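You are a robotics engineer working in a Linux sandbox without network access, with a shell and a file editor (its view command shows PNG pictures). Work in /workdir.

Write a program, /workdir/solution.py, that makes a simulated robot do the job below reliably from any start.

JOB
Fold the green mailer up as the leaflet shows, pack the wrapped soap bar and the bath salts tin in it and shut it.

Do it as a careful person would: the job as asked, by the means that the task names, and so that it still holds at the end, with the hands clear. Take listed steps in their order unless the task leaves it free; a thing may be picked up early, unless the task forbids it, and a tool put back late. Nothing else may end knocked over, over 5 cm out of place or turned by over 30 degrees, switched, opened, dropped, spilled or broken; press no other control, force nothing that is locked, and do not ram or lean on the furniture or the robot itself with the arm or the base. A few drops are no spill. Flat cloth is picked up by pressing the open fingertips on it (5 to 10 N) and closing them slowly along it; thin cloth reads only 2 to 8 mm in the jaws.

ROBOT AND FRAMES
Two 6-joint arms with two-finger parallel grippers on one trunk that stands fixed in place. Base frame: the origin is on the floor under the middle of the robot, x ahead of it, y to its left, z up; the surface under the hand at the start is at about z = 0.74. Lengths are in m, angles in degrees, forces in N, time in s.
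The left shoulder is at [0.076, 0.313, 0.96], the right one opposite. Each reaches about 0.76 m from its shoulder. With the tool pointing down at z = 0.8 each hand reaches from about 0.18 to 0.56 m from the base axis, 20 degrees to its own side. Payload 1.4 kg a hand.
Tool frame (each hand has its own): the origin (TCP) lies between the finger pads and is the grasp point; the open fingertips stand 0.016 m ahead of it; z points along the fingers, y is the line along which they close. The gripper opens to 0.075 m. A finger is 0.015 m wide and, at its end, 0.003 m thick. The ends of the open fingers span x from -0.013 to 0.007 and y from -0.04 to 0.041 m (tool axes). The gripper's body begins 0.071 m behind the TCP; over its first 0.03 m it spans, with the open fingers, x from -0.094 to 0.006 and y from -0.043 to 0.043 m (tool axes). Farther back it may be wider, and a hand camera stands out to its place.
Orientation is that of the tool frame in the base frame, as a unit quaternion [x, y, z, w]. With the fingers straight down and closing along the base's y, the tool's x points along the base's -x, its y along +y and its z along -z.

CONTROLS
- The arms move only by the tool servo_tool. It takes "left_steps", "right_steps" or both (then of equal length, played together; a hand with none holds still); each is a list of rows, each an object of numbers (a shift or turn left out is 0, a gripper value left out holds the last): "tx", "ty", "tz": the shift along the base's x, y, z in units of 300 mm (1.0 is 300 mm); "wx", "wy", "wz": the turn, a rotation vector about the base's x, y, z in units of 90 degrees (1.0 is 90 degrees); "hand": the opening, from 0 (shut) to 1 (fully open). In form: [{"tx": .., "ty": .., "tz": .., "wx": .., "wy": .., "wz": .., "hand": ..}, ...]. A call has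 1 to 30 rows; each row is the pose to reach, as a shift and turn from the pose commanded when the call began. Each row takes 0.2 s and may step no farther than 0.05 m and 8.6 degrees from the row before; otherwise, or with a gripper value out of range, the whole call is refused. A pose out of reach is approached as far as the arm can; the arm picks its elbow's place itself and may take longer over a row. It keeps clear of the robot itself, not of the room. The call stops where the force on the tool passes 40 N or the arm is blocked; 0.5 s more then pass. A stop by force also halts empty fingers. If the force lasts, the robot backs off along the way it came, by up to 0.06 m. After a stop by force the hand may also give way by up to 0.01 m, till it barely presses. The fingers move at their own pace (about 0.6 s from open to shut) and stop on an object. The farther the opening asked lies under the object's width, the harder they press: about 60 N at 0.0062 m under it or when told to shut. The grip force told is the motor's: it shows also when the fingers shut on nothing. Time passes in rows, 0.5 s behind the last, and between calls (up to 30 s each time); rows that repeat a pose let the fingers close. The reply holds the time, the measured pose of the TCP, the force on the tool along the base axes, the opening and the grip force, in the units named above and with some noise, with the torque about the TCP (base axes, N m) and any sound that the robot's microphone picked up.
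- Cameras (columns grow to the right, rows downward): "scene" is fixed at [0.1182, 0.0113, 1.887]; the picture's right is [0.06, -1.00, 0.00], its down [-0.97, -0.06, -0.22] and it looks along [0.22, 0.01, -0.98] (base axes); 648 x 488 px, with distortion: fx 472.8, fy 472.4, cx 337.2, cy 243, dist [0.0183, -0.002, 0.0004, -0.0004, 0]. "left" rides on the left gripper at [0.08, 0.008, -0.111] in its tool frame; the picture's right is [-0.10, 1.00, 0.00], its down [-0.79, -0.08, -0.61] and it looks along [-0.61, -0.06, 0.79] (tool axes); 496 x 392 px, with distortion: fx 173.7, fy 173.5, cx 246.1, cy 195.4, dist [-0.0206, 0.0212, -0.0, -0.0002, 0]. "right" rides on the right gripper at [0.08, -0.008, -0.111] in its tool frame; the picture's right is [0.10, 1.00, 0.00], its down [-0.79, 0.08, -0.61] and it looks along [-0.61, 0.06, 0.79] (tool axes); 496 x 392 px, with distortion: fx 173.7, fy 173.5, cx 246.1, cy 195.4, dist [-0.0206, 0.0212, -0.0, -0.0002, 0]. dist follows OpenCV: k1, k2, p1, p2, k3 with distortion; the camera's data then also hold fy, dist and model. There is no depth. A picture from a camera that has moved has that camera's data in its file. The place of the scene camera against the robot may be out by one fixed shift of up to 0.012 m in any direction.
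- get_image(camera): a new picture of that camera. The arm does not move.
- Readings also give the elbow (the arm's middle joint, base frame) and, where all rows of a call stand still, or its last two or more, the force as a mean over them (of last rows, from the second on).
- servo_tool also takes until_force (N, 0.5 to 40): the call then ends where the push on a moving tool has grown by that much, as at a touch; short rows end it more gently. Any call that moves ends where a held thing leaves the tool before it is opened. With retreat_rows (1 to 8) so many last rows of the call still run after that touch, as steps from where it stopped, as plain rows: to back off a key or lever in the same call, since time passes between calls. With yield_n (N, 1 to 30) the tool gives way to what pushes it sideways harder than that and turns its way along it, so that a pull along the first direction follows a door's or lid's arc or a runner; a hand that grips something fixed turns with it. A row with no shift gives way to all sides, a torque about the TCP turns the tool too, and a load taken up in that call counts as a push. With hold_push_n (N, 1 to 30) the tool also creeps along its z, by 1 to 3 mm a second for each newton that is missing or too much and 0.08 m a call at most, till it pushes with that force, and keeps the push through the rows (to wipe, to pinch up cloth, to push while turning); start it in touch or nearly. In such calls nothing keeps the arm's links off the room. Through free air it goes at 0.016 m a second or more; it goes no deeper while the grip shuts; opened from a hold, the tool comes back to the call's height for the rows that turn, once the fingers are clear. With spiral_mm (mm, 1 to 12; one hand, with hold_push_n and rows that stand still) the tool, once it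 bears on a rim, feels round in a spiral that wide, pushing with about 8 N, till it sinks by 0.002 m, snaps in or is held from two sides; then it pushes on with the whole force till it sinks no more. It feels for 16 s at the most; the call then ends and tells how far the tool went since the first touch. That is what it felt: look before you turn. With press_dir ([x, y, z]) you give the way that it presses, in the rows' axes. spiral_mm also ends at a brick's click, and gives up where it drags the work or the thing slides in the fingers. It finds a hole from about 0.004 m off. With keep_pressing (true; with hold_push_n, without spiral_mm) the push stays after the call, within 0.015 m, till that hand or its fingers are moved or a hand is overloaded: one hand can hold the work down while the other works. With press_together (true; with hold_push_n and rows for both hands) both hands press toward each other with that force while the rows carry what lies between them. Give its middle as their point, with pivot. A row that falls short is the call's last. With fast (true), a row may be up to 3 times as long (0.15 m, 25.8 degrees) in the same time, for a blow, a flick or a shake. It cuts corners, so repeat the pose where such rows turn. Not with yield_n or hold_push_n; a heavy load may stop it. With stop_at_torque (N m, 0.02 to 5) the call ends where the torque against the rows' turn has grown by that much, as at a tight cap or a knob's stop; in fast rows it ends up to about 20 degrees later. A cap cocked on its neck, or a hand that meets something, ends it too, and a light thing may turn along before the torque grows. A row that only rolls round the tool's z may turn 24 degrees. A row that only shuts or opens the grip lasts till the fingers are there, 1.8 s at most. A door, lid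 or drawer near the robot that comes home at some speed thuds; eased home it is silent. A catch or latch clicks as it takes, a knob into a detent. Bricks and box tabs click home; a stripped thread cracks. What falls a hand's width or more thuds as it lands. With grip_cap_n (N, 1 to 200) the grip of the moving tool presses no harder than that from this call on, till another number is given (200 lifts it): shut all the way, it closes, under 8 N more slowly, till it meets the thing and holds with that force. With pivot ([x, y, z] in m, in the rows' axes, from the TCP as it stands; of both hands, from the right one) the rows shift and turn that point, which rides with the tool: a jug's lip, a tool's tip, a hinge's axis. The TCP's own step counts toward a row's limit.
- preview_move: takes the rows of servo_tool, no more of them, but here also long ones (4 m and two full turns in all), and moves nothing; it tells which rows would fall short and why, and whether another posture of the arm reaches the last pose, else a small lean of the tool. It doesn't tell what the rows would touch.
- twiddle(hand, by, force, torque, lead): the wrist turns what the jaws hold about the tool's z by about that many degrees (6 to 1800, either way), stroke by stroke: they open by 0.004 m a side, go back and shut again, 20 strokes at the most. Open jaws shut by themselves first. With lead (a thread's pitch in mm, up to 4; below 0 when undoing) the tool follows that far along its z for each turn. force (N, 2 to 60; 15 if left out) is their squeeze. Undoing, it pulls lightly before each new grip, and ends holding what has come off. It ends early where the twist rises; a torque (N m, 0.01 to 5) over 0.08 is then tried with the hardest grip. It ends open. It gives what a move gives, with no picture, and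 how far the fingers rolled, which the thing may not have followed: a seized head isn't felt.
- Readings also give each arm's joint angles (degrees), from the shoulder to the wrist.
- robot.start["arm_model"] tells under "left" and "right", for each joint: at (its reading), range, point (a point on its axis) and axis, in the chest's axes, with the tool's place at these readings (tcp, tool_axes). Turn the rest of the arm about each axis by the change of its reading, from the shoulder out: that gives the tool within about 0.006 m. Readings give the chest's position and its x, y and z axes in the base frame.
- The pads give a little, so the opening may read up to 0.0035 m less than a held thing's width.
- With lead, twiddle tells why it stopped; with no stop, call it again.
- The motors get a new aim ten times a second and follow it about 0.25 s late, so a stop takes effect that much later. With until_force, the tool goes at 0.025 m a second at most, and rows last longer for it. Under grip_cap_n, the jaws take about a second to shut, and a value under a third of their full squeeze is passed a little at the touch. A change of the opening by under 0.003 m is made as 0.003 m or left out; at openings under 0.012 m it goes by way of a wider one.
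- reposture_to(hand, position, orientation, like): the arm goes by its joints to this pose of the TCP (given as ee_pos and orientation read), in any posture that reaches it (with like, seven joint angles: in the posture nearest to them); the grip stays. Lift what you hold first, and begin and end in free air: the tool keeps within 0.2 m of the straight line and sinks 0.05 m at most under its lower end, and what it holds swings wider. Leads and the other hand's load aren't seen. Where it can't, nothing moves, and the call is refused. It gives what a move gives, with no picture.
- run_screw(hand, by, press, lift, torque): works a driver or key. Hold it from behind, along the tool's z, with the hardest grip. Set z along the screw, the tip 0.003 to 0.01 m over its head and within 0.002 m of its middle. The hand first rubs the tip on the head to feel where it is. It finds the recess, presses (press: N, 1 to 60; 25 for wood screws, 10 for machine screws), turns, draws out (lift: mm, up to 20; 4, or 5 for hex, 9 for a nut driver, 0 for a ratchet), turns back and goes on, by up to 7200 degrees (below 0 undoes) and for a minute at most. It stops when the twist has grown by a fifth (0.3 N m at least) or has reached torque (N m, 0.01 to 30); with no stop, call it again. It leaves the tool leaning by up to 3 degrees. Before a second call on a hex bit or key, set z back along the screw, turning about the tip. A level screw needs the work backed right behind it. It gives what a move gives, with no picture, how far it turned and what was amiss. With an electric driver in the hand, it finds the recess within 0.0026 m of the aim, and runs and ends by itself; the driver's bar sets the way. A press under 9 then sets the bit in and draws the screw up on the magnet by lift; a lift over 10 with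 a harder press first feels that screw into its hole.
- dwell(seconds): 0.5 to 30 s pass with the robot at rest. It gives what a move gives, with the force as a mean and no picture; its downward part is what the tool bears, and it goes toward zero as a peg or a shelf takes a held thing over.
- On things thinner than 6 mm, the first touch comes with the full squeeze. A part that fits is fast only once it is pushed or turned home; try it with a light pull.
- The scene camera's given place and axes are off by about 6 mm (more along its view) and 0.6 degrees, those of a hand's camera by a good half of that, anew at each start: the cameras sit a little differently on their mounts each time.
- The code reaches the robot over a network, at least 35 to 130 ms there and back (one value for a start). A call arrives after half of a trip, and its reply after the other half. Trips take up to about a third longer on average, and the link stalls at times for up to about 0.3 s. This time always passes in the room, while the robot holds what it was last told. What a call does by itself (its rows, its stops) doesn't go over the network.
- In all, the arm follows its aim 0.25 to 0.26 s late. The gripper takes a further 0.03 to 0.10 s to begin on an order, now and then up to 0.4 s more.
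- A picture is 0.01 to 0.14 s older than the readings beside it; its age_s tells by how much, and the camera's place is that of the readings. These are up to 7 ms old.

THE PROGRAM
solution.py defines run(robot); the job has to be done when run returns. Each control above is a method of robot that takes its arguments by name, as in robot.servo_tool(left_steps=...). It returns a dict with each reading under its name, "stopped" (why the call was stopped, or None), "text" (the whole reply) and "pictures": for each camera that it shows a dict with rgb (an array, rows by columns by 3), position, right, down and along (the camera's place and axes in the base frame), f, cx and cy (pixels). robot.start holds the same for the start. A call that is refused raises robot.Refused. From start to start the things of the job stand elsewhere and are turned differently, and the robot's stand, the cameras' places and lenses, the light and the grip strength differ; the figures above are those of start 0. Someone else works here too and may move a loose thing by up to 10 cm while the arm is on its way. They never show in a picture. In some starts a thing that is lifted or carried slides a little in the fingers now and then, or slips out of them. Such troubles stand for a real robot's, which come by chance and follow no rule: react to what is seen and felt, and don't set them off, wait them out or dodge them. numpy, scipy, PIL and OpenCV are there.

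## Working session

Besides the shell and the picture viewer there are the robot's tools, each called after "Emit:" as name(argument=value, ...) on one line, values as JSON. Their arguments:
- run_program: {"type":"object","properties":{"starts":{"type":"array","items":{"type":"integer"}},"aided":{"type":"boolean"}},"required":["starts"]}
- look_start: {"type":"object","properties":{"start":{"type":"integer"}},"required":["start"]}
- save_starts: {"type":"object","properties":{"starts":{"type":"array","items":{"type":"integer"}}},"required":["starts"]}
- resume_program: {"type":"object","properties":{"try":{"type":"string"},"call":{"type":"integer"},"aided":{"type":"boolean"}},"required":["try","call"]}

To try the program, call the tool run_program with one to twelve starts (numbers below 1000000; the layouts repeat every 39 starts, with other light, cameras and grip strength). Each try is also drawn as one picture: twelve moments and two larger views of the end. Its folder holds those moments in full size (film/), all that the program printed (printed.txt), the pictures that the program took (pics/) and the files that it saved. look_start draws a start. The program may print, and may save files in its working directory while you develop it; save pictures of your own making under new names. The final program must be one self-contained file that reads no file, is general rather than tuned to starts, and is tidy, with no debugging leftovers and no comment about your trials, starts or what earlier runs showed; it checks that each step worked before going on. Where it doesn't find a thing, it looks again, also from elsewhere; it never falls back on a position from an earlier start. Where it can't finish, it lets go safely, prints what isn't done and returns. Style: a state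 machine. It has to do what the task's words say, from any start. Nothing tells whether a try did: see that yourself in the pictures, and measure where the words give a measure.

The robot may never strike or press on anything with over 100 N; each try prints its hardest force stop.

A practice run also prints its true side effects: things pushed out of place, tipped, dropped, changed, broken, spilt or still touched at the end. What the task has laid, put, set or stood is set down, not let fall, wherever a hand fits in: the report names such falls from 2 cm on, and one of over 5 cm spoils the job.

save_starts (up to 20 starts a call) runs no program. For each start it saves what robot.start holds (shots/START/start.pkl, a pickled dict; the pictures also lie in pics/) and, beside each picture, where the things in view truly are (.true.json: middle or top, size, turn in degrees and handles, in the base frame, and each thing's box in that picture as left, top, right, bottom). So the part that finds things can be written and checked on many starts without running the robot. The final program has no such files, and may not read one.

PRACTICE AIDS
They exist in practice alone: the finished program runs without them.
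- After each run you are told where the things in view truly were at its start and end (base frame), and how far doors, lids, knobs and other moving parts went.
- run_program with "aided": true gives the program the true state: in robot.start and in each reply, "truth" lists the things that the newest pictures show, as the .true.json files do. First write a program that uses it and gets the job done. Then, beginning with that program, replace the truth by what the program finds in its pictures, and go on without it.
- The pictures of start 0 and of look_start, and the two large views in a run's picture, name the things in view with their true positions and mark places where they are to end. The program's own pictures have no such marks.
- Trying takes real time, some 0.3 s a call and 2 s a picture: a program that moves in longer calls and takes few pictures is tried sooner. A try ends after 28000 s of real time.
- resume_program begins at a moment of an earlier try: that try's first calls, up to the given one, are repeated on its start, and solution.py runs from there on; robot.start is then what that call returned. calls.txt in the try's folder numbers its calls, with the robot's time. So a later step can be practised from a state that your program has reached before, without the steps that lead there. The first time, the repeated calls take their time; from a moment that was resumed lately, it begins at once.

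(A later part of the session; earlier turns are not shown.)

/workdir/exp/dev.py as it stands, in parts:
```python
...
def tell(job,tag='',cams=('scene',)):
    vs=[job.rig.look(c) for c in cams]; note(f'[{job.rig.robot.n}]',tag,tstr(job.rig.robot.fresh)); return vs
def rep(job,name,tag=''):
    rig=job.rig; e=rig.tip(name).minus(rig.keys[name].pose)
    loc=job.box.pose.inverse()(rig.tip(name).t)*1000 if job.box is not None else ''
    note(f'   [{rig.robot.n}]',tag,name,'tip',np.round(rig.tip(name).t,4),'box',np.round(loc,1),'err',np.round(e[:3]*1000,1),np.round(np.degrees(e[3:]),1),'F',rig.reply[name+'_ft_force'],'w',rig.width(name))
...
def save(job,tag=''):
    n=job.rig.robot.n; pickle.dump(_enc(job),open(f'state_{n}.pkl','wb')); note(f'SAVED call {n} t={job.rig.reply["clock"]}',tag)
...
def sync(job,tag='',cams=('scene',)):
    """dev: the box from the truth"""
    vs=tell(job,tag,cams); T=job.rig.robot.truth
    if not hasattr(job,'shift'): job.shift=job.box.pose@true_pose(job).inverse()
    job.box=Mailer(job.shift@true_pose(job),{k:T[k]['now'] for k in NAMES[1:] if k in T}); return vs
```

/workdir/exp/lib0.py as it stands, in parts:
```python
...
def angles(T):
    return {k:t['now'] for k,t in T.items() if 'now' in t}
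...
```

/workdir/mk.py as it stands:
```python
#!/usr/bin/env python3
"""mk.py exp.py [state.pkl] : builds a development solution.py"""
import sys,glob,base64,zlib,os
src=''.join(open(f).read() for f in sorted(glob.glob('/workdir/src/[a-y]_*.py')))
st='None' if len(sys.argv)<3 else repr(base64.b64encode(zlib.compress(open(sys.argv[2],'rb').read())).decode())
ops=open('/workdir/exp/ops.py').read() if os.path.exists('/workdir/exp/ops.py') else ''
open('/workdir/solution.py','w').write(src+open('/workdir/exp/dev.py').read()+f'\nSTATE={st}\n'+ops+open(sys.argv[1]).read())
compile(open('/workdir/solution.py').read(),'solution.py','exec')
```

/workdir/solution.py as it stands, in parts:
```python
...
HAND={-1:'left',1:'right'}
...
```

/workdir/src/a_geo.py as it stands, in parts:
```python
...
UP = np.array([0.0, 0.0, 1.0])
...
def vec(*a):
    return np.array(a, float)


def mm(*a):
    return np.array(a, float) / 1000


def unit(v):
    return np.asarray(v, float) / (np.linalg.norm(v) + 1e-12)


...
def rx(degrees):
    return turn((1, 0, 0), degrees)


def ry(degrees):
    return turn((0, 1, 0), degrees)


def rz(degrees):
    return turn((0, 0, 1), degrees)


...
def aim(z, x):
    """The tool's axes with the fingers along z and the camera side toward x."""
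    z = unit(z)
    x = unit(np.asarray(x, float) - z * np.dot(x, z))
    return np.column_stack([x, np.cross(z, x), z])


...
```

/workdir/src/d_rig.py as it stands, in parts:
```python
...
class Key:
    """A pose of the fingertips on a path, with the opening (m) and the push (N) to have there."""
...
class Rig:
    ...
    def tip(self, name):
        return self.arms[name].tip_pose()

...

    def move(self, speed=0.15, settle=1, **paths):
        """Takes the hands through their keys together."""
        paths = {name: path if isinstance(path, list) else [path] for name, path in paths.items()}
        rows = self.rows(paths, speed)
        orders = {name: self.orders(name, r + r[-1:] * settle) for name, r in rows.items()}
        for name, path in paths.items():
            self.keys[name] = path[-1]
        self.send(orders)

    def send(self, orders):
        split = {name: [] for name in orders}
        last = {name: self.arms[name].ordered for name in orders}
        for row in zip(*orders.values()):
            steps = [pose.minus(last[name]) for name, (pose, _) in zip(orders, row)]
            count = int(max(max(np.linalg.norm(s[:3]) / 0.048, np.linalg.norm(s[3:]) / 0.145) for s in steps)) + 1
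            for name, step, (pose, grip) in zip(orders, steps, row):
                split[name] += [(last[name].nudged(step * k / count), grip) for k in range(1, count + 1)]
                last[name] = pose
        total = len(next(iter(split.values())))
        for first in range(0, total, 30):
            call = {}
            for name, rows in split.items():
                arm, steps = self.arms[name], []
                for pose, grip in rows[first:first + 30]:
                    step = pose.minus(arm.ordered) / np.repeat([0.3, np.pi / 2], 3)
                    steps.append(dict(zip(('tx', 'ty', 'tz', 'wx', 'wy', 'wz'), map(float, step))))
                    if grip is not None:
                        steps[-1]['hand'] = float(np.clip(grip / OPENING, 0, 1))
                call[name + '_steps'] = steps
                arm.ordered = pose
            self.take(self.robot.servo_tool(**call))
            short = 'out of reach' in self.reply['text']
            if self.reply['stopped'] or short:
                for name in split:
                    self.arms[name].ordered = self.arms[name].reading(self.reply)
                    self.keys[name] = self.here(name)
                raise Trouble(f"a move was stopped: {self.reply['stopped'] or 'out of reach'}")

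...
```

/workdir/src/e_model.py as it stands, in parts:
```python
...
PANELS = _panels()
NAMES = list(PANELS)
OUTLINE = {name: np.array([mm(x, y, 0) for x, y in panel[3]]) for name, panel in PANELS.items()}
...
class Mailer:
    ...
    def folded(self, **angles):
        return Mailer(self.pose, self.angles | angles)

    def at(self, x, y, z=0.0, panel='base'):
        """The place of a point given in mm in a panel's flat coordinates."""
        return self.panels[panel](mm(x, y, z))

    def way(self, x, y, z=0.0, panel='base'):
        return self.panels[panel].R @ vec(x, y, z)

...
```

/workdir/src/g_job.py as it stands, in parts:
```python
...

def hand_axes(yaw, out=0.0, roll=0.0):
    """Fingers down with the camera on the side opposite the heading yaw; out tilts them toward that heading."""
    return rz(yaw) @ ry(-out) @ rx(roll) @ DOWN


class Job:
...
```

```bash
cd /workdir && python3 - <<'E'
s=open('src/d_rig.py').read()
s=s.replace('''    def move(self, speed=0.15, settle=1, **paths):
        """Takes the hands through their keys together."""''','''    def move(self, speed=0.15, settle=1, squeeze=None, **paths):
        """Takes the hands through their keys together; squeeze (N) caps their grip from now on."""''')
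s=s.replace("        self.send(orders)\n\n    def send(self, orders):","""        self.send(orders, {'grip_cap_n': squeeze} if squeeze else {})

    def trim(self, name, ways=np.eye(3), tolerance=0.0015, most=0.012):
        \"\"\"Orders the hand beyond its last key, along these directions, till the fingertips have got there.\"\"\"
        key, extra = self.keys[name], np.zeros(3)
        for _ in range(3):
            miss = (ways @ (key.pose.t - self.tip(name).t)) @ ways
            if np.linalg.norm(miss) < tolerance:
                break
            extra += 0.8 * miss
            extra *= min(1, most / np.linalg.norm(extra))
            self.move(**{name: Key(key.pose.t + extra, key.pose.R, push=key.push)})

    def send(self, orders, options):""")
s=s.replace("            call = {}\n","            call = dict(options)\n")
open('src/d_rig.py','w').write(s)
E
cat > src/h_fold.py <<'E'
    # ------------------------------------------------------------ hand poses about the mailer

    def axes(self, s, lean):
        """The axes of the hand on side s, for lean = (outward, toward the robot, twist).

        Upright and untwisted, the fingers close across the mailer's width and the camera is toward the robot;
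        twisted by 90 degrees, the camera is on the hand's own side.
        """
        return self.box.pose.R @ rx(lean[1]) @ ry(s * lean[0]) @ rz(s * lean[2]) @ aim(-UP, (0, -1, 0))

    def key(self, s, x, y, z, lean, grip=0.0, **more):
        """A key at a place given in mm in the mailer's axes, with x counted toward the hand's own side."""
        return Key(self.box.at(s * x, y, z), self.axes(s, lean), grip, **more)

    def go(self, s, keys, **more):
        self.rig.move(**{HAND[s]: keys}, **more)

    def ready(self, s, grip=0.0):
        return self.key(s, 215, -30, 150, (25, 10, 45), grip)

    @staticmethod
    def backed(key, by):
        """The key drawn back along the fingers."""
        return Key(key.pose(vec(0, 0, -by)), key.pose.R, key.grip)

    def pin(self, s, x, y, lean, force=14):
        """Holds the base down with the shut fingers."""
        self.go(s, [self.key(s, x + 60, y - 10, 140, lean), self.key(s, x + 8, y, 70, lean),
                    self.key(s, x, y, 14, lean), self.key(s, x, y, 3, lean, speed=0.04),
                    self.key(s, x, y, 1, lean, push=-force * UP, wait=1)])

    def unpin(self, s):
        pose = self.rig.keys[HAND[s]].pose
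        self.go(s, [Key(pose.t, pose.R), Key(pose.t + 0.01 * UP, pose.R),
                    Key(pose.t + self.box.way(s * 0.01, 0, 0.08), pose.R),
                    Key(pose.t + self.box.way(s * 0.06, -0.01, 0.14), pose.R), self.ready(s)])

    # ------------------------------------------------------------ folding

    def tip_up(self, s, hinge, panel, edge, normal, lean, angle, force=6):
        """Lifts an edge off the table by friction: the fingers push against it and rise round the hinge."""
        box, R, normal = self.box, self.axes(s, lean), unit((*normal, 0))

        def key(a, gap, push=0, down=0, lift=0.0, speed=0.02):
            bent = box.folded(**{hinge: a})
            return Key(bent.at(*edge, 0, panel) + box.way(*normal) * gap / 1000 + lift * UP, R, 0.0,
                       -push * bent.way(*normal, panel) - down * UP, speed=speed)

        self.go(s, [key(0, 14, lift=0.07, speed=None), key(0, 14, lift=0.015, speed=None)])
        self.go(s, [key(0, 14, speed=0.04), key(0, 14, 0, 3), key(0, 2, 2, 3), key(0, 2, force, 2),
                    *[key(a, 2, force) for a in range(5, angle + 1, 5)]])
        self.peek(s, 'tip_up')
        self.go(s, [key(angle, 2), key(angle, 20, speed=0.05), key(angle, 45, lift=0.01, speed=0.1)])

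    def on_face(self, s, panel, point, leans, angle, rest, gap=0.0, speed=0.06):
        """The key at which the shut fingers hold a panel at this angle by its outer face."""
        bent = self.box.folded(**{panel: angle})
        lean = [np.interp(angle, list(leans), column) for column in np.transpose(list(leans.values()))]
        _, crease, axis, outline = PANELS[panel]
        lever = abs(np.cross((*axis, 0), mm(*point, 0) - mm(*crease, 0))[2])
        sprung = np.clip(angle - rest, 0, YIELD + (1 - SET) * (angle - YIELD)) if angle > 0 else 0
        force = CREASE * CREASE_LENGTH[panel] * np.radians(sprung) / lever
        return Key(bent.at(*point, -3.5 - gap, panel), self.axes(s, lean), 0.0, force * bent.way(0, 0, 1, panel),
                   speed=speed)

    def press_over(self, s, panel, point, leans, start, end):
        """With the fingers behind a panel: folds it from start to end, and lets it spring back gently."""
        rest, sprung_to = self.box.angles[panel], SET * (end - YIELD) - 22
        self.go(s, [self.on_face(s, panel, point, leans, a, rest) for a in steps(start, end, 8)])
        self.rig.trim(HAND[s], self.box.folded(**{panel: end}).way(0, 0, 1, panel)[None])
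        self.peek(s, f'pressed {panel} {end}')
        back = [self.on_face(s, panel, point, leans, a, sprung_to + 22, speed=0.09) for a in steps(end, sprung_to, 10)]
        self.go(s, [*back, self.backed(back[-1], 0.07)])

    def fold(self, s, panel, point, leans, end):
        """Reaches behind a panel that stands off the table and folds it to this angle."""
        rest = self.box.angles[panel]
        behind = self.on_face(s, panel, point, leans, rest - 6, rest, gap=8)
        self.go(s, [self.backed(behind, 0.07), behind], settle=0)
        self.press_over(s, panel, point, leans, rest - 6, end)

E
python3 - <<'E'
s=open('/workdir/src/g_job.py').read()
s=s.replace("def hand_axes(","""HAND = {-1: 'left', 1: 'right'}
CREASE = 0.8                  # a crease's stiffness, in N m per radian and metre
YIELD, SET = 15.0, 0.6        # a crease keeps about this share of what it is bent beyond this angle
CREASE_LENGTH = {name: 2 * np.ptp(OUTLINE[name] @ vec(*PANELS[name][2], 0)) / 2 for name in NAMES[1:]}


def steps(first, last, size):
    return np.linspace(first, last, max(1, int(np.ceil(abs(last - first) / size))) + 1)


def hand_axes(""",1).replace("2 * np.ptp(OUTLINE[name] @ vec(*PANELS[name][2], 0)) / 2","np.ptp(OUTLINE[name] @ vec(*PANELS[name][2], 0))")
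open('/workdir/src/g_job.py','w').write(s)
E
cat > exp/ops.py <<'E'
def _peek(job,s,tag):
    tell(job,tag,(HAND[s],)); rep(job,HAND[s])
Job.peek=_peek
def obs(job,tag=''):
    sync(job,tag,('left','right','scene'))
E
cat > exp/e20.py <<'E'
def main(job):
    rig=job.rig; sync(job); b=job.box
    s=1
    job.pin(-s,15,-36,(30,12,90)); rep(job,HAND[-s])
    job.go(s,job.ready(s))
    job.tip_up(s,'back','wingR',(s*104,215.6),(s*0.345,0.938),(-8,24,70),40,5)
    obs(job,'lid up'); save(job)
    K=lambda x,y,z,l,**k: job.key(s,x,y,z,l,**k)
    job.go(s,[K(190,190,70,(40,15,20)),K(160,188,12,(58,10,0)),K(155,188,5,(58,10,0),speed=0.04),K(120,188,5,(58,10,0),speed=0.04)]); job.peek(s,'under')
    job.go(s,[K(118,180,45,(64,5,0),push=0.6*UP),K(118,150,88,(64,-5,0),push=b.way(0,-0.6,0.6)),K(116,122,105,(62,-12,0),push=b.way(0,-1,0.3))],speed=0.06); job.peek(s,'upright')
    job.go(s,[K(66,112,88,(60,-18,0),push=b.way(-1,-1,0)),K(64,92,52,(56,-20,0),push=b.way(-1,-1.5,0))],speed=0.05); job.peek(s,'at wall')
    job.box=b.folded(back=0,lid=0)
    job.press_over(s,'back',(s*64,107),{60:(56,-20,0),110:(48,-12,0)},62,168)
    obs(job,'back'); save(job)
E
./mk.py exp/e20.py runs/017_start8/state_49.pkl
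```

```text
(no output)
```

Emit:
resume_program(try="017_start8", call=49, aided=true)

```text
start 8: the program ran to its end; ended at 108 s after 26 calls; force stops 0; side effects: pillow box is still touched; pillow box flap is still touched; picture: runs/029_start8/film.png
truly, at the start (base frame, m): green mailer middle [0.437, -0.01, 0.741], turned -93.0 degrees; wrapped soap bar middle [0.572, 0.149, 0.749], turned -123.0 degrees; green mailer inside top [0.441, -0.011, 0.742], turned -93.0 degrees; bath salts tin middle [0.582, -0.338, 0.749], turned 94.0 degrees; green mailer left inner wall middle [0.447, 0.178, 0.741], turned to 0.0 degrees (shut 90.0, open 0.0); green mailer left wall top middle [0.445, 0.145, 0.741], turned to 0.0 degrees (shut 90.0, open 0.0); green mailer right inner wall middle [0.428, -0.198, 0.741], turned to 0.0 degrees (shut 90.0, open 0.0); green mailer left front ear middle [0.358, 0.107, 0.741], turned to -0.0 degrees (shut 90.0, open 0.0); green mailer left outer wall middle [0.443, 0.111, 0.741], turned to -0.0 degrees (shut 90.0, open 0.0); green mailer right wall top middle [0.43, -0.165, 0.741], turned to 0.0 degrees (shut 90.0, open 0.0)
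truly, at the end (base frame, m): green mailer middle [0.37, 0.002, 0.741], turned -92.0 degrees; wrapped soap bar middle [0.559, 0.167, 0.749], turned -153.0 degrees; green mailer inside top [0.374, 0.002, 0.742], turned -92.0 degrees; bath salts tin middle [0.582, -0.338, 0.749], turned 94.0 degrees; green mailer front wall middle [0.283, 0.006, 0.741], turned to 0.0 degrees (shut 90.0, open 0.0); green mailer back wall middle [0.398, 0.001, 0.756], turned to 151.5 degrees (shut 90.0, open 0.0); green mailer lid middle [0.367, 0.002, 0.825], turned to -57.5 degrees (shut 90.0, open 0.0); green mailer right back ear middle [0.402, -0.108, 0.767], turned to -34.3 degrees (shut 90.0, open 0.0); green mailer left front ear middle [0.289, 0.119, 0.741], turned to 0.0 degrees (shut 90.0, open 0.0); green mailer left outer wall middle [0.375, 0.124, 0.741], turned to 0.0 degrees (shut 90.0, open 0.0); green mailer right lid wing middle [0.359, -0.103, 0.826], turned to 9.3 degrees (shut 90.0, open 0.0); green mailer left lid wing middle [0.371, 0.108, 0.827], turned to 1.3 degrees (shut 90.0, open 0.0); green mailer left back ear middle [0.411, 0.109, 0.767], turned to -34.6 degrees (shut 90.0, open 0.0); green mailer left wall top middle [0.376, 0.157, 0.741], turned to 0.0 degrees (shut 90.0, open 0.0); green mailer right outer wall middle [0.365, -0.12, 0.741], turned to -0.0 degrees (shut 90.0, open 0.0); green mailer right wall top middle [0.363, -0.153, 0.741], turned to 0.0 degrees (shut 90.0, open 0.0)
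truly, parts that move: green mailer left inner wall turns from 90 (shut) to 0 (open) degrees: 0 at the start, 0 to 0 on the way, 0 at the end; green mailer left wall top turns from 90 (shut) to 0 (open) degrees: 0 at the start, 0 to 0 on the way, 0 at the end; green mailer right inner wall turns from 90 (shut) to 0 (open) degrees: 0 at the start, 0 to 0 on the way, 0 at the end; green mailer left front ear turns from 90 (shut) to 0 (open) degrees: -0 at the start, -0 to -0 on the way, 0 at the end; green mailer left outer wall turns from 90 (shut) to 0 (open) degrees: -0 at the start, -0 to -0 on the way, 0 at the end; green mailer right wall top turns from 90 (shut) to 0 (open) degrees: 0 at the start, 0 to 0 on the way, 0 at the end; green mailer right front ear turns from 90 (shut) to 0 (open) degrees: 0 at the start, 0 to 0 on the way, 0 at the end; green mailer right outer wall turns from 90 (shut) to 0 (open) degrees: -0 at the start, -0 to -0 on the way, -0 at the end
```

```bash
cd /workdir && ./lg; ./last 4 0.7 '*' 12
```

```text
== /workdir/runs/029_start8
[50]  M [0.369, 0.003, 0.741] yaw -92.0 tilt 0 
   [51]  left tip [0.3272 0.017  0.7432] box [-19.2 -39.2   2.2] err [-3.   4.4  1.2] [0.8 0.5 0.1] F [-2.4, 3.6, 23.7] w 0.0
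[56] tip_up M [0.369, 0.002, 0.741] yaw -92.0 tilt 0 back=7 lid=47 wingR=8
   [56]  right tip [ 0.5285 -0.1183  0.829 ] box [104.4 169.5  88. ] err [-10.7   0.9 -14.6] [-0.3  2.6  0.2] F [8.2, 2.2, -0.6] w 0.0
[60] lid up M [0.369, 0.002, 0.741] yaw -92.0 tilt 0 lid=16 wingR=1
SAVED call 60 t=85.3 
[62] under M [0.369, 0.002, 0.741] yaw -92.0 tilt 0 lid=16 wingR=1
   [62]  right tip [ 0.5446 -0.1378  0.7404] box [122.  186.6  -0.6] err [-1.5 -1.9 -5.6] [-0.3  0.4 -0.1] F [7.9, -1.8, -2.7] w 0.0
[64] upright M [0.37, 0.002, 0.741] yaw -92.0 tilt 0 back=32 lid=38 wingR=24
   [64]  right tip [ 0.481  -0.1317  0.8418] box [119.5 122.8 100.8] err [ 0.6 -3.6 -4.2] [ 0.1  0.1 -0.1] F [9.0, -2.5, -3.0] w 0.0
[66] at wall M [0.37, 0.002, 0.741] yaw -92.0 tilt 0 back=56 lid=29 wingR=9
   [66]  right tip [ 0.4573 -0.0724  0.8003] box [61.6 95.7 59.3] err [3.8 2.2 7.3] [ 1.8 -0.6 -0.6] F [0.1, -0.1, 2.3] w 0.0
[71] pressed back 168 M [0.37, 0.002, 0.741] yaw -92.0 tilt 0 back=152 lid=-58 earBR=-33 wingR=9 earBL=-34 wingL=1
   [71]  right tip [ 0.3771 -0.0642  0.7615] box [59.1 15.2 20.5] err [11.1  4.3 18.2] [ 3.7 -1.3 -0.7] F [2.9, -0.9, 10.3] w 0.0
   TEXT 72 the left forearm leant on something, up to 6 N
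[75] back M [0.37, 0.002, 0.741] yaw -92.0 tilt 0 back=152 lid=-58 earBR=-34 wingR=9 earBL=-35 wingL=1
SAVED call 75 t=108.1 
SAVED call 75 t=108.1 end
```

View /workdir/tmp/m.png

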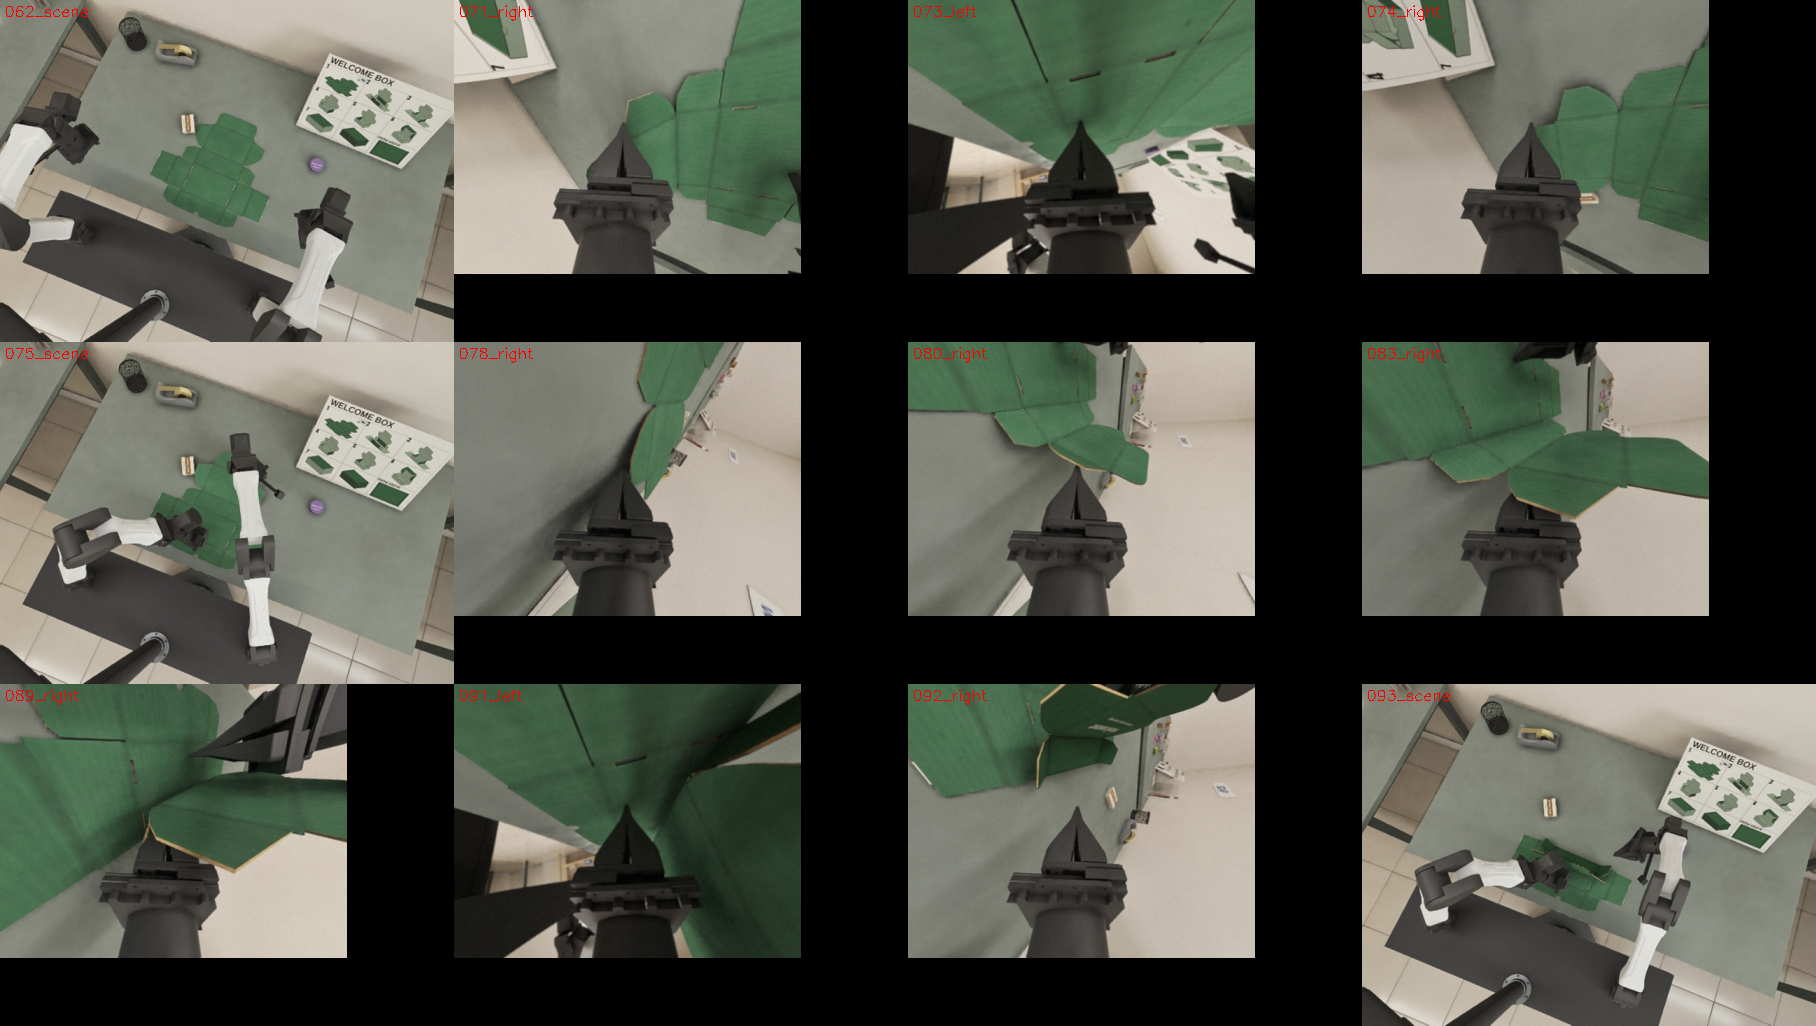

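```bash
cd /workdir; ls; ls src exp tmp runs; wc -l src/*.py; cat mk.py lg last
```

```text
exp
last
lg
mk.py
pics
runs
shots
solution.py
src
start0
tmp
exp:
cam.py
dev.py
e1.py
e10.py
e11.py
e12.py
e13.py
e14.py
e15.py
e16.py
e17.py
e18.py
e19.py
e2.py
e20.py
e3.py
e4.py
e5.py
e6.py
e7.py
e8.py
e9.py
kin.py
lib0.py
model.py
ops.py

runs:
003_start8
004_start8
005_start8
006_start20
006_start8
007_start8
008_start8
009_start8
010_start8
011_start8
012_start8
013_start8
014_start8
015_start8
016_start8
017_start8
018_start8
019_start8
020_start8
021_start8
022_start8
023_start8
024_start8
025_start8
026_start8
027_start8
028_start8
029_start8

src:
a_geo.py
b_cam.py
c_arm.py
d_rig.py
e_model.py
f_see.py
g_job.py
h_fold.py

tmp:
base.py
cal.pkl
cal.py
cal2.py
fr.py
fr2.py
geo.py
leaf.png
left.png
m.png
mont.py
o2.py
ortho.py
p1.py
plan.py
prof.py
right.png
sheet0.png
sheet1.png
sheet2.png
sheet3.png
sheet4.png
t1.py
tips.py
tr.py
  106 src/a_geo.py
   53 src/b_cam.py
  110 src/c_arm.py
  140 src/d_rig.py
   95 src/e_model.py
  153 src/f_see.py
   53 src/g_job.py
   81 src/h_fold.py
  791 total
#!/usr/bin/env python3
"""mk.py exp.py [state.pkl] : builds a development solution.py"""
import sys,glob,base64,zlib,os
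src=''.join(open(f).read() for f in sorted(glob.glob('/workdir/src/[a-y]_*.py')))
st='None' if len(sys.argv)<3 else repr(base64.b64encode(zlib.compress(open(sys.argv[2],'rb').read())).decode())
ops=open('/workdir/exp/ops.py').read() if os.path.exists('/workdir/exp/ops.py') else ''
open('/workdir/solution.py','w').write(src+open('/workdir/exp/dev.py').read()+f'\nSTATE={st}\n'+ops+open(sys.argv[1]).read())
compile(open('/workdir/solution.py').read(),'solution.py','exec')
#!/bin/bash
# lg [n]: logs of the last run(s)
for d in $(ls -d /workdir/runs/* | grep "$(ls -d /workdir/runs/* | tail -1 | sed 's/_start.*//')"); do echo "== $d"; cat $d/log.txt | cut -c1-${1:-230}; done
#!/bin/bash
# last cols scale [glob] : montage of the last run's pictures
d=$(ls -d /workdir/runs/* | tail -1)
python3 /workdir/tmp/mont.py /workdir/tmp/m.png $1 $2 $(ls $d/pics/${3:-*}.png | tail -${4:-12})
```

```bash
cd /workdir; cat src/a_geo.py src/b_cam.py src/c_arm.py
```

```text
import numpy as np
import cv2
from scipy.optimize import least_squares
from scipy.spatial.transform import Rotation

TABLE = 0.740                 # height of the table top
CARD = 0.002                  # thickness of the board
SIDES = ('left', 'right')
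UP = np.array([0.0, 0.0, 1.0])
DOWN = np.diag([-1.0, 1.0, -1.0])      # fingers straight down, camera toward the robot


class Trouble(Exception):
    """A step did not work."""


# ---------------------------------------------------------------- geometry

def vec(*a):
    return np.array(a, float)


def mm(*a):
    return np.array(a, float) / 1000


def unit(v):
    return np.asarray(v, float) / (np.linalg.norm(v) + 1e-12)


def skew(a):
    return np.array([[0, -a[2], a[1]], [a[2], 0, -a[0]], [-a[1], a[0], 0]], float)


def spin(w):
    """Rotation matrix of a rotation vector."""
    return cv2.Rodrigues(np.asarray(w, float))[0]


def rotvec(R):
    return Rotation.from_matrix(R).as_rotvec()


def turn(axis, degrees):
    return spin(unit(axis) * np.radians(degrees))


def rx(degrees):
    return turn((1, 0, 0), degrees)


def ry(degrees):
    return turn((0, 1, 0), degrees)


def rz(degrees):
    return turn((0, 0, 1), degrees)


def wrap(degrees):
    return (degrees + 180) % 360 - 180


def heading(v):
    return np.degrees(np.arctan2(v[1], v[0]))


def aim(z, x):
    """The tool's axes with the fingers along z and the camera side toward x."""
    z = unit(z)
    x = unit(np.asarray(x, float) - z * np.dot(x, z))
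    return np.column_stack([x, np.cross(z, x), z])


class Pose:
    """A rigid transform; pose @ pose chains them, pose(points) maps points."""

    def __init__(self, t=(0, 0, 0), R=None):
        self.t = np.array(t, float)
        self.R = np.eye(3) if R is None else R

    def __matmul__(self, other):
        return Pose(self.R @ other.t + self.t, self.R @ other.R)

    def __call__(self, points):
        return points @ self.R.T + self.t

    def inverse(self):
        return Pose(-self.R.T @ self.t, self.R.T)

    def nudged(self, x):
        """Shifted by x[:3] and turned about its origin by x[3:], in the outer axes."""
        return Pose(self.t + x[:3], spin(x[3:]) @ self.R)

    def minus(self, other):
        return np.r_[self.t - other.t, rotvec(self.R @ other.R.T)]


def sin(degrees):
    return np.sin(np.radians(degrees))


def cos(degrees):
    return np.cos(np.radians(degrees))


# ---------------------------------------------------------------- pictures

class View:
    """A picture with its lens and its camera's pose."""

    def __init__(self, picture, name):
        self.name = name
        self.rgb = picture['rgb']
        self.h, self.w = self.rgb.shape[:2]
        axes = np.column_stack([picture['right'], picture['down'], picture['along']])
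        self.told = Pose(picture['position'], Rotation.from_matrix(axes).as_matrix())
        self.pose = self.told
        self.f = vec(picture['f'], picture.get('fy', picture['f']))
        self.c = vec(picture['cx'], picture['cy'])
        self.k = np.array(picture.get('dist', np.zeros(5)), float)
        self.colour = self.rgb.astype(np.float32)
        soft = cv2.GaussianBlur(self.colour, (0, 0), 0.7)
        self.soft = soft
        self.green = (soft[..., 1] - (soft[..., 0] + soft[..., 2]) / 2) / (soft.sum(-1) + 30)

    def lens(self, P):
        z = np.maximum(P[..., 2], 1e-3)
        x, y = np.clip(P[..., 0] / z, -2.2, 2.2), np.clip(P[..., 1] / z, -2.2, 2.2)
        r2, k = x * x + y * y, self.k
        g = 1 + r2 * (k[0] + r2 * (k[1] + r2 * k[4]))
        u = x * g + 2 * k[2] * x * y + k[3] * (r2 + 2 * x * x)
        v = y * g + k[2] * (r2 + 2 * y * y) + 2 * k[3] * x * y
        return np.stack([u, v], -1) * self.f + self.c

    def project(self, points, pose=None):
        pose = pose or self.pose
        return self.lens((points - pose.t) @ pose.R)

    def inside(self, uv, border=0):
        return (uv >= border).all(-1) & (uv <= vec(self.w, self.h) - 1 - border).all(-1)

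    def rays(self, uv):
        K = np.array([[self.f[0], 0, self.c[0]], [0, self.f[1], self.c[1]], [0, 0, 1]])
        flat = cv2.undistortPointsIter(np.asarray(uv, float).reshape(-1, 1, 2), K, self.k, None, None,
                                       (cv2.TERM_CRITERIA_COUNT, 20, 0)).reshape(-1, 2)
        return np.column_stack([flat, np.ones(len(flat))]) @ self.pose.R.T

    def on_level(self, uv, z):
        rays = self.rays(uv)
        return self.pose.t + rays * ((z - self.pose.t[2]) / rays[:, 2])[:, None]


def sample(image, uv):
    """The image's values at an array of places of shape (rows, columns, 2)."""
    uv = uv.astype(np.float32)
    return cv2.remap(image, uv[..., 0], uv[..., 1], cv2.INTER_LINEAR, borderMode=cv2.BORDER_REPLICATE)


# ---------------------------------------------------------------- the arms

JOINTS = [0, 1, 3, 4, 5, 6]                       # the joints that exist, of the seven that are read
STIFFNESS = vec(80, 80, 80, 10, 10, 10)           # N m per radian
PLAY = np.radians([0.15, 0.04, 0.0, 0.05, 0.15, 0.13])
TIP = Pose(mm(0, 0, 16))                          # the end of the fingers, from the TCP
OPENING = 0.075
BODY_FRONT, BODY_TOP = 0.172, 0.852               # the robot's own platform, which the hands keep clear of
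HAND_BALLS = np.array([mm(0, 0, 0, 6), mm(80, 0, -127, 24), mm(-10, 40, -90, 8), mm(-10, -40, -90, 8),
                       mm(-90, 40, -90, 8), mm(-90, -40, -90, 8), mm(-44, 0, -150, 38), mm(-44, 0, -250, 38)])


class Arm:
    """One arm's kinematics, and the difference between where it is read to be and where it is."""

    def __init__(self, name, start):
        model, chest = start['arm_model'][name], np.array(start['chest position'])
        self.name = name
        self.side = 1 if name == 'left' else -1
        self.at = np.radians(model['at'])[JOINTS]
        self.range = np.radians(model['range'])[JOINTS]
        self.points = np.array(model['point'])[JOINTS] + chest
        self.axes = np.array([unit(a) for a in np.array(model['axis'])[JOINTS]])
        self.cross = [skew(a) for a in self.axes]
        self.cross2 = [K @ K for K in self.cross]
        self.tcp = Pose(np.array(model['tcp']) + chest,
                        Rotation.from_matrix(np.transpose(model['tool_axes'])).as_matrix())
        self.ordered = self.reading(start)
        self.q = self.solve(self.ordered, self.at)[0]
        self.told_mount = self.ordered.inverse() @ View(start['pictures'][name], name).told
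        self.lag = np.zeros(6)
        self.opening = start[name + '_width']
        self.errors = np.zeros(16)                # joint zeros, camera mount, sag
        self.tip_in_camera = self.told_mount.inverse() @ TIP

    def reading(self, reply):
        return Pose(reply[self.name + '_ee_pos'], Rotation.from_quat(reply[self.name + '_orientation']).as_matrix())

    def chain(self, q):
        """The TCP's pose, and each joint's point and axis."""
        R, t, points, axes = np.eye(3), np.zeros(3), np.zeros((6, 3)), np.zeros((6, 3))
        sines, cosines = np.sin(q - self.at), np.cos(q - self.at)
        for i in range(6):
            points[i], axes[i] = R @ self.points[i] + t, R @ self.axes[i]
            R = R @ (np.eye(3) + sines[i] * self.cross[i] + (1 - cosines[i]) * self.cross2[i])
            t = points[i] - R @ self.points[i]
        return Pose(t, R) @ self.tcp, points, axes

    def solve(self, goal, q):
        """Joint angles near q that put the TCP at the goal, and by how far they miss it."""
        q = q.copy()
        for _ in range(50):
            pose, points, axes = self.chain(q)
            miss = np.r_[goal.t - pose.t, 0.2 * cv2.Rodrigues(goal.R @ pose.R.T)[0].ravel()]
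            if np.linalg.norm(miss) < 2e-5:
                break
            J = np.vstack([np.cross(axes, pose.t - points).T, 0.2 * axes.T])
            step = np.linalg.solve(J.T @ J + 1e-6 * np.eye(6), J.T @ miss)
            q += step * min(1, 0.3 / np.abs(step).max())
            q = np.clip(q, self.range[:, 0] - 0.5, self.range[:, 1] + 0.5)
            q[2] = max(q[2], 0.0)
        return q, np.linalg.norm(miss)

    def weight(self, q):
        """The share of a full load that gravity puts on each joint."""
        pose, points, axes = self.chain(q)
        centres = np.array([(points[1] + points[2]) / 2, (points[2] + points[3]) / 2, points[4], pose(mm(-45, 0, -100))])
        masses = vec(1.5, 1.0, 0.7, 0.6)
        torque = [axes[j] @ np.cross(masses[k:] @ (centres[k:] - points[j]), -9.8 * UP)
                  for j, k in enumerate((0, 0, 1, 2, 3, 3))]
        return np.array(torque) / vec(1, 6, 4, 1, 1, 1)

    def slack(self, q, errors):
        """True joint angles less those that are read."""
        return errors[:6] + self.weight(q) * np.r_[0, np.radians([0.15, 0.8, 0.4, 0.8]) + errors[12:], 0]

    def mount(self, errors):
        return self.told_mount.nudged(errors[6:12])

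    def camera_pose(self, q, lag, errors=None):
        errors = self.errors if errors is None else errors
        return self.chain(q + self.slack(q, errors) - PLAY * lag)[0] @ self.mount(errors)

    def tip_pose(self, q=None):
        """Where the fingertips truly are."""
        return self.camera_pose(self.q if q is None else q, self.lag) @ self.tip_in_camera

    def angles_for(self, tip, q):
        """The readings at which the fingertips truly stand at this pose, and the room left to the joints' ends."""
        goal = tip @ (self.mount(self.errors) @ self.tip_in_camera).inverse()
        true, miss = self.solve(goal, q + self.errors[:6])
        q = true - self.slack(true, self.errors)
        room = np.degrees(np.minimum(q - self.range[:, 0], self.range[:, 1] - q).min())
        balls = tip(HAND_BALLS[:, :3]) - HAND_BALLS[:, 3:]
        clear = np.maximum(balls[:, 0] - BODY_FRONT, balls[:, 2] - BODY_TOP).min()
        return q, (min(room, clear * 1000) if miss < 1e-3 else -90.0)

    def order_for(self, q, lag):
        """The order that leaves the joints at q, when each comes there in the sense of lag."""
        load = self.weight(q)
        friction = vec(0.30, 0.27, 0.0, 0.48, 0.58, 0.58) + vec(0, 0.58, 0.63, 0.25, 0.9, 0) * np.abs(load)
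        droop = vec(0, 0.06, 0.04, 0.3, 1.1, 0) * load
        return q + np.radians(friction * lag - droop)

    def give(self, q, force):
        """The joint orders beyond the arm's place that make the fingertips push with this force."""
        pose, points, axes = self.chain(q)
        return np.cross(axes, pose(TIP.t) - points) @ force / STIFFNESS
```

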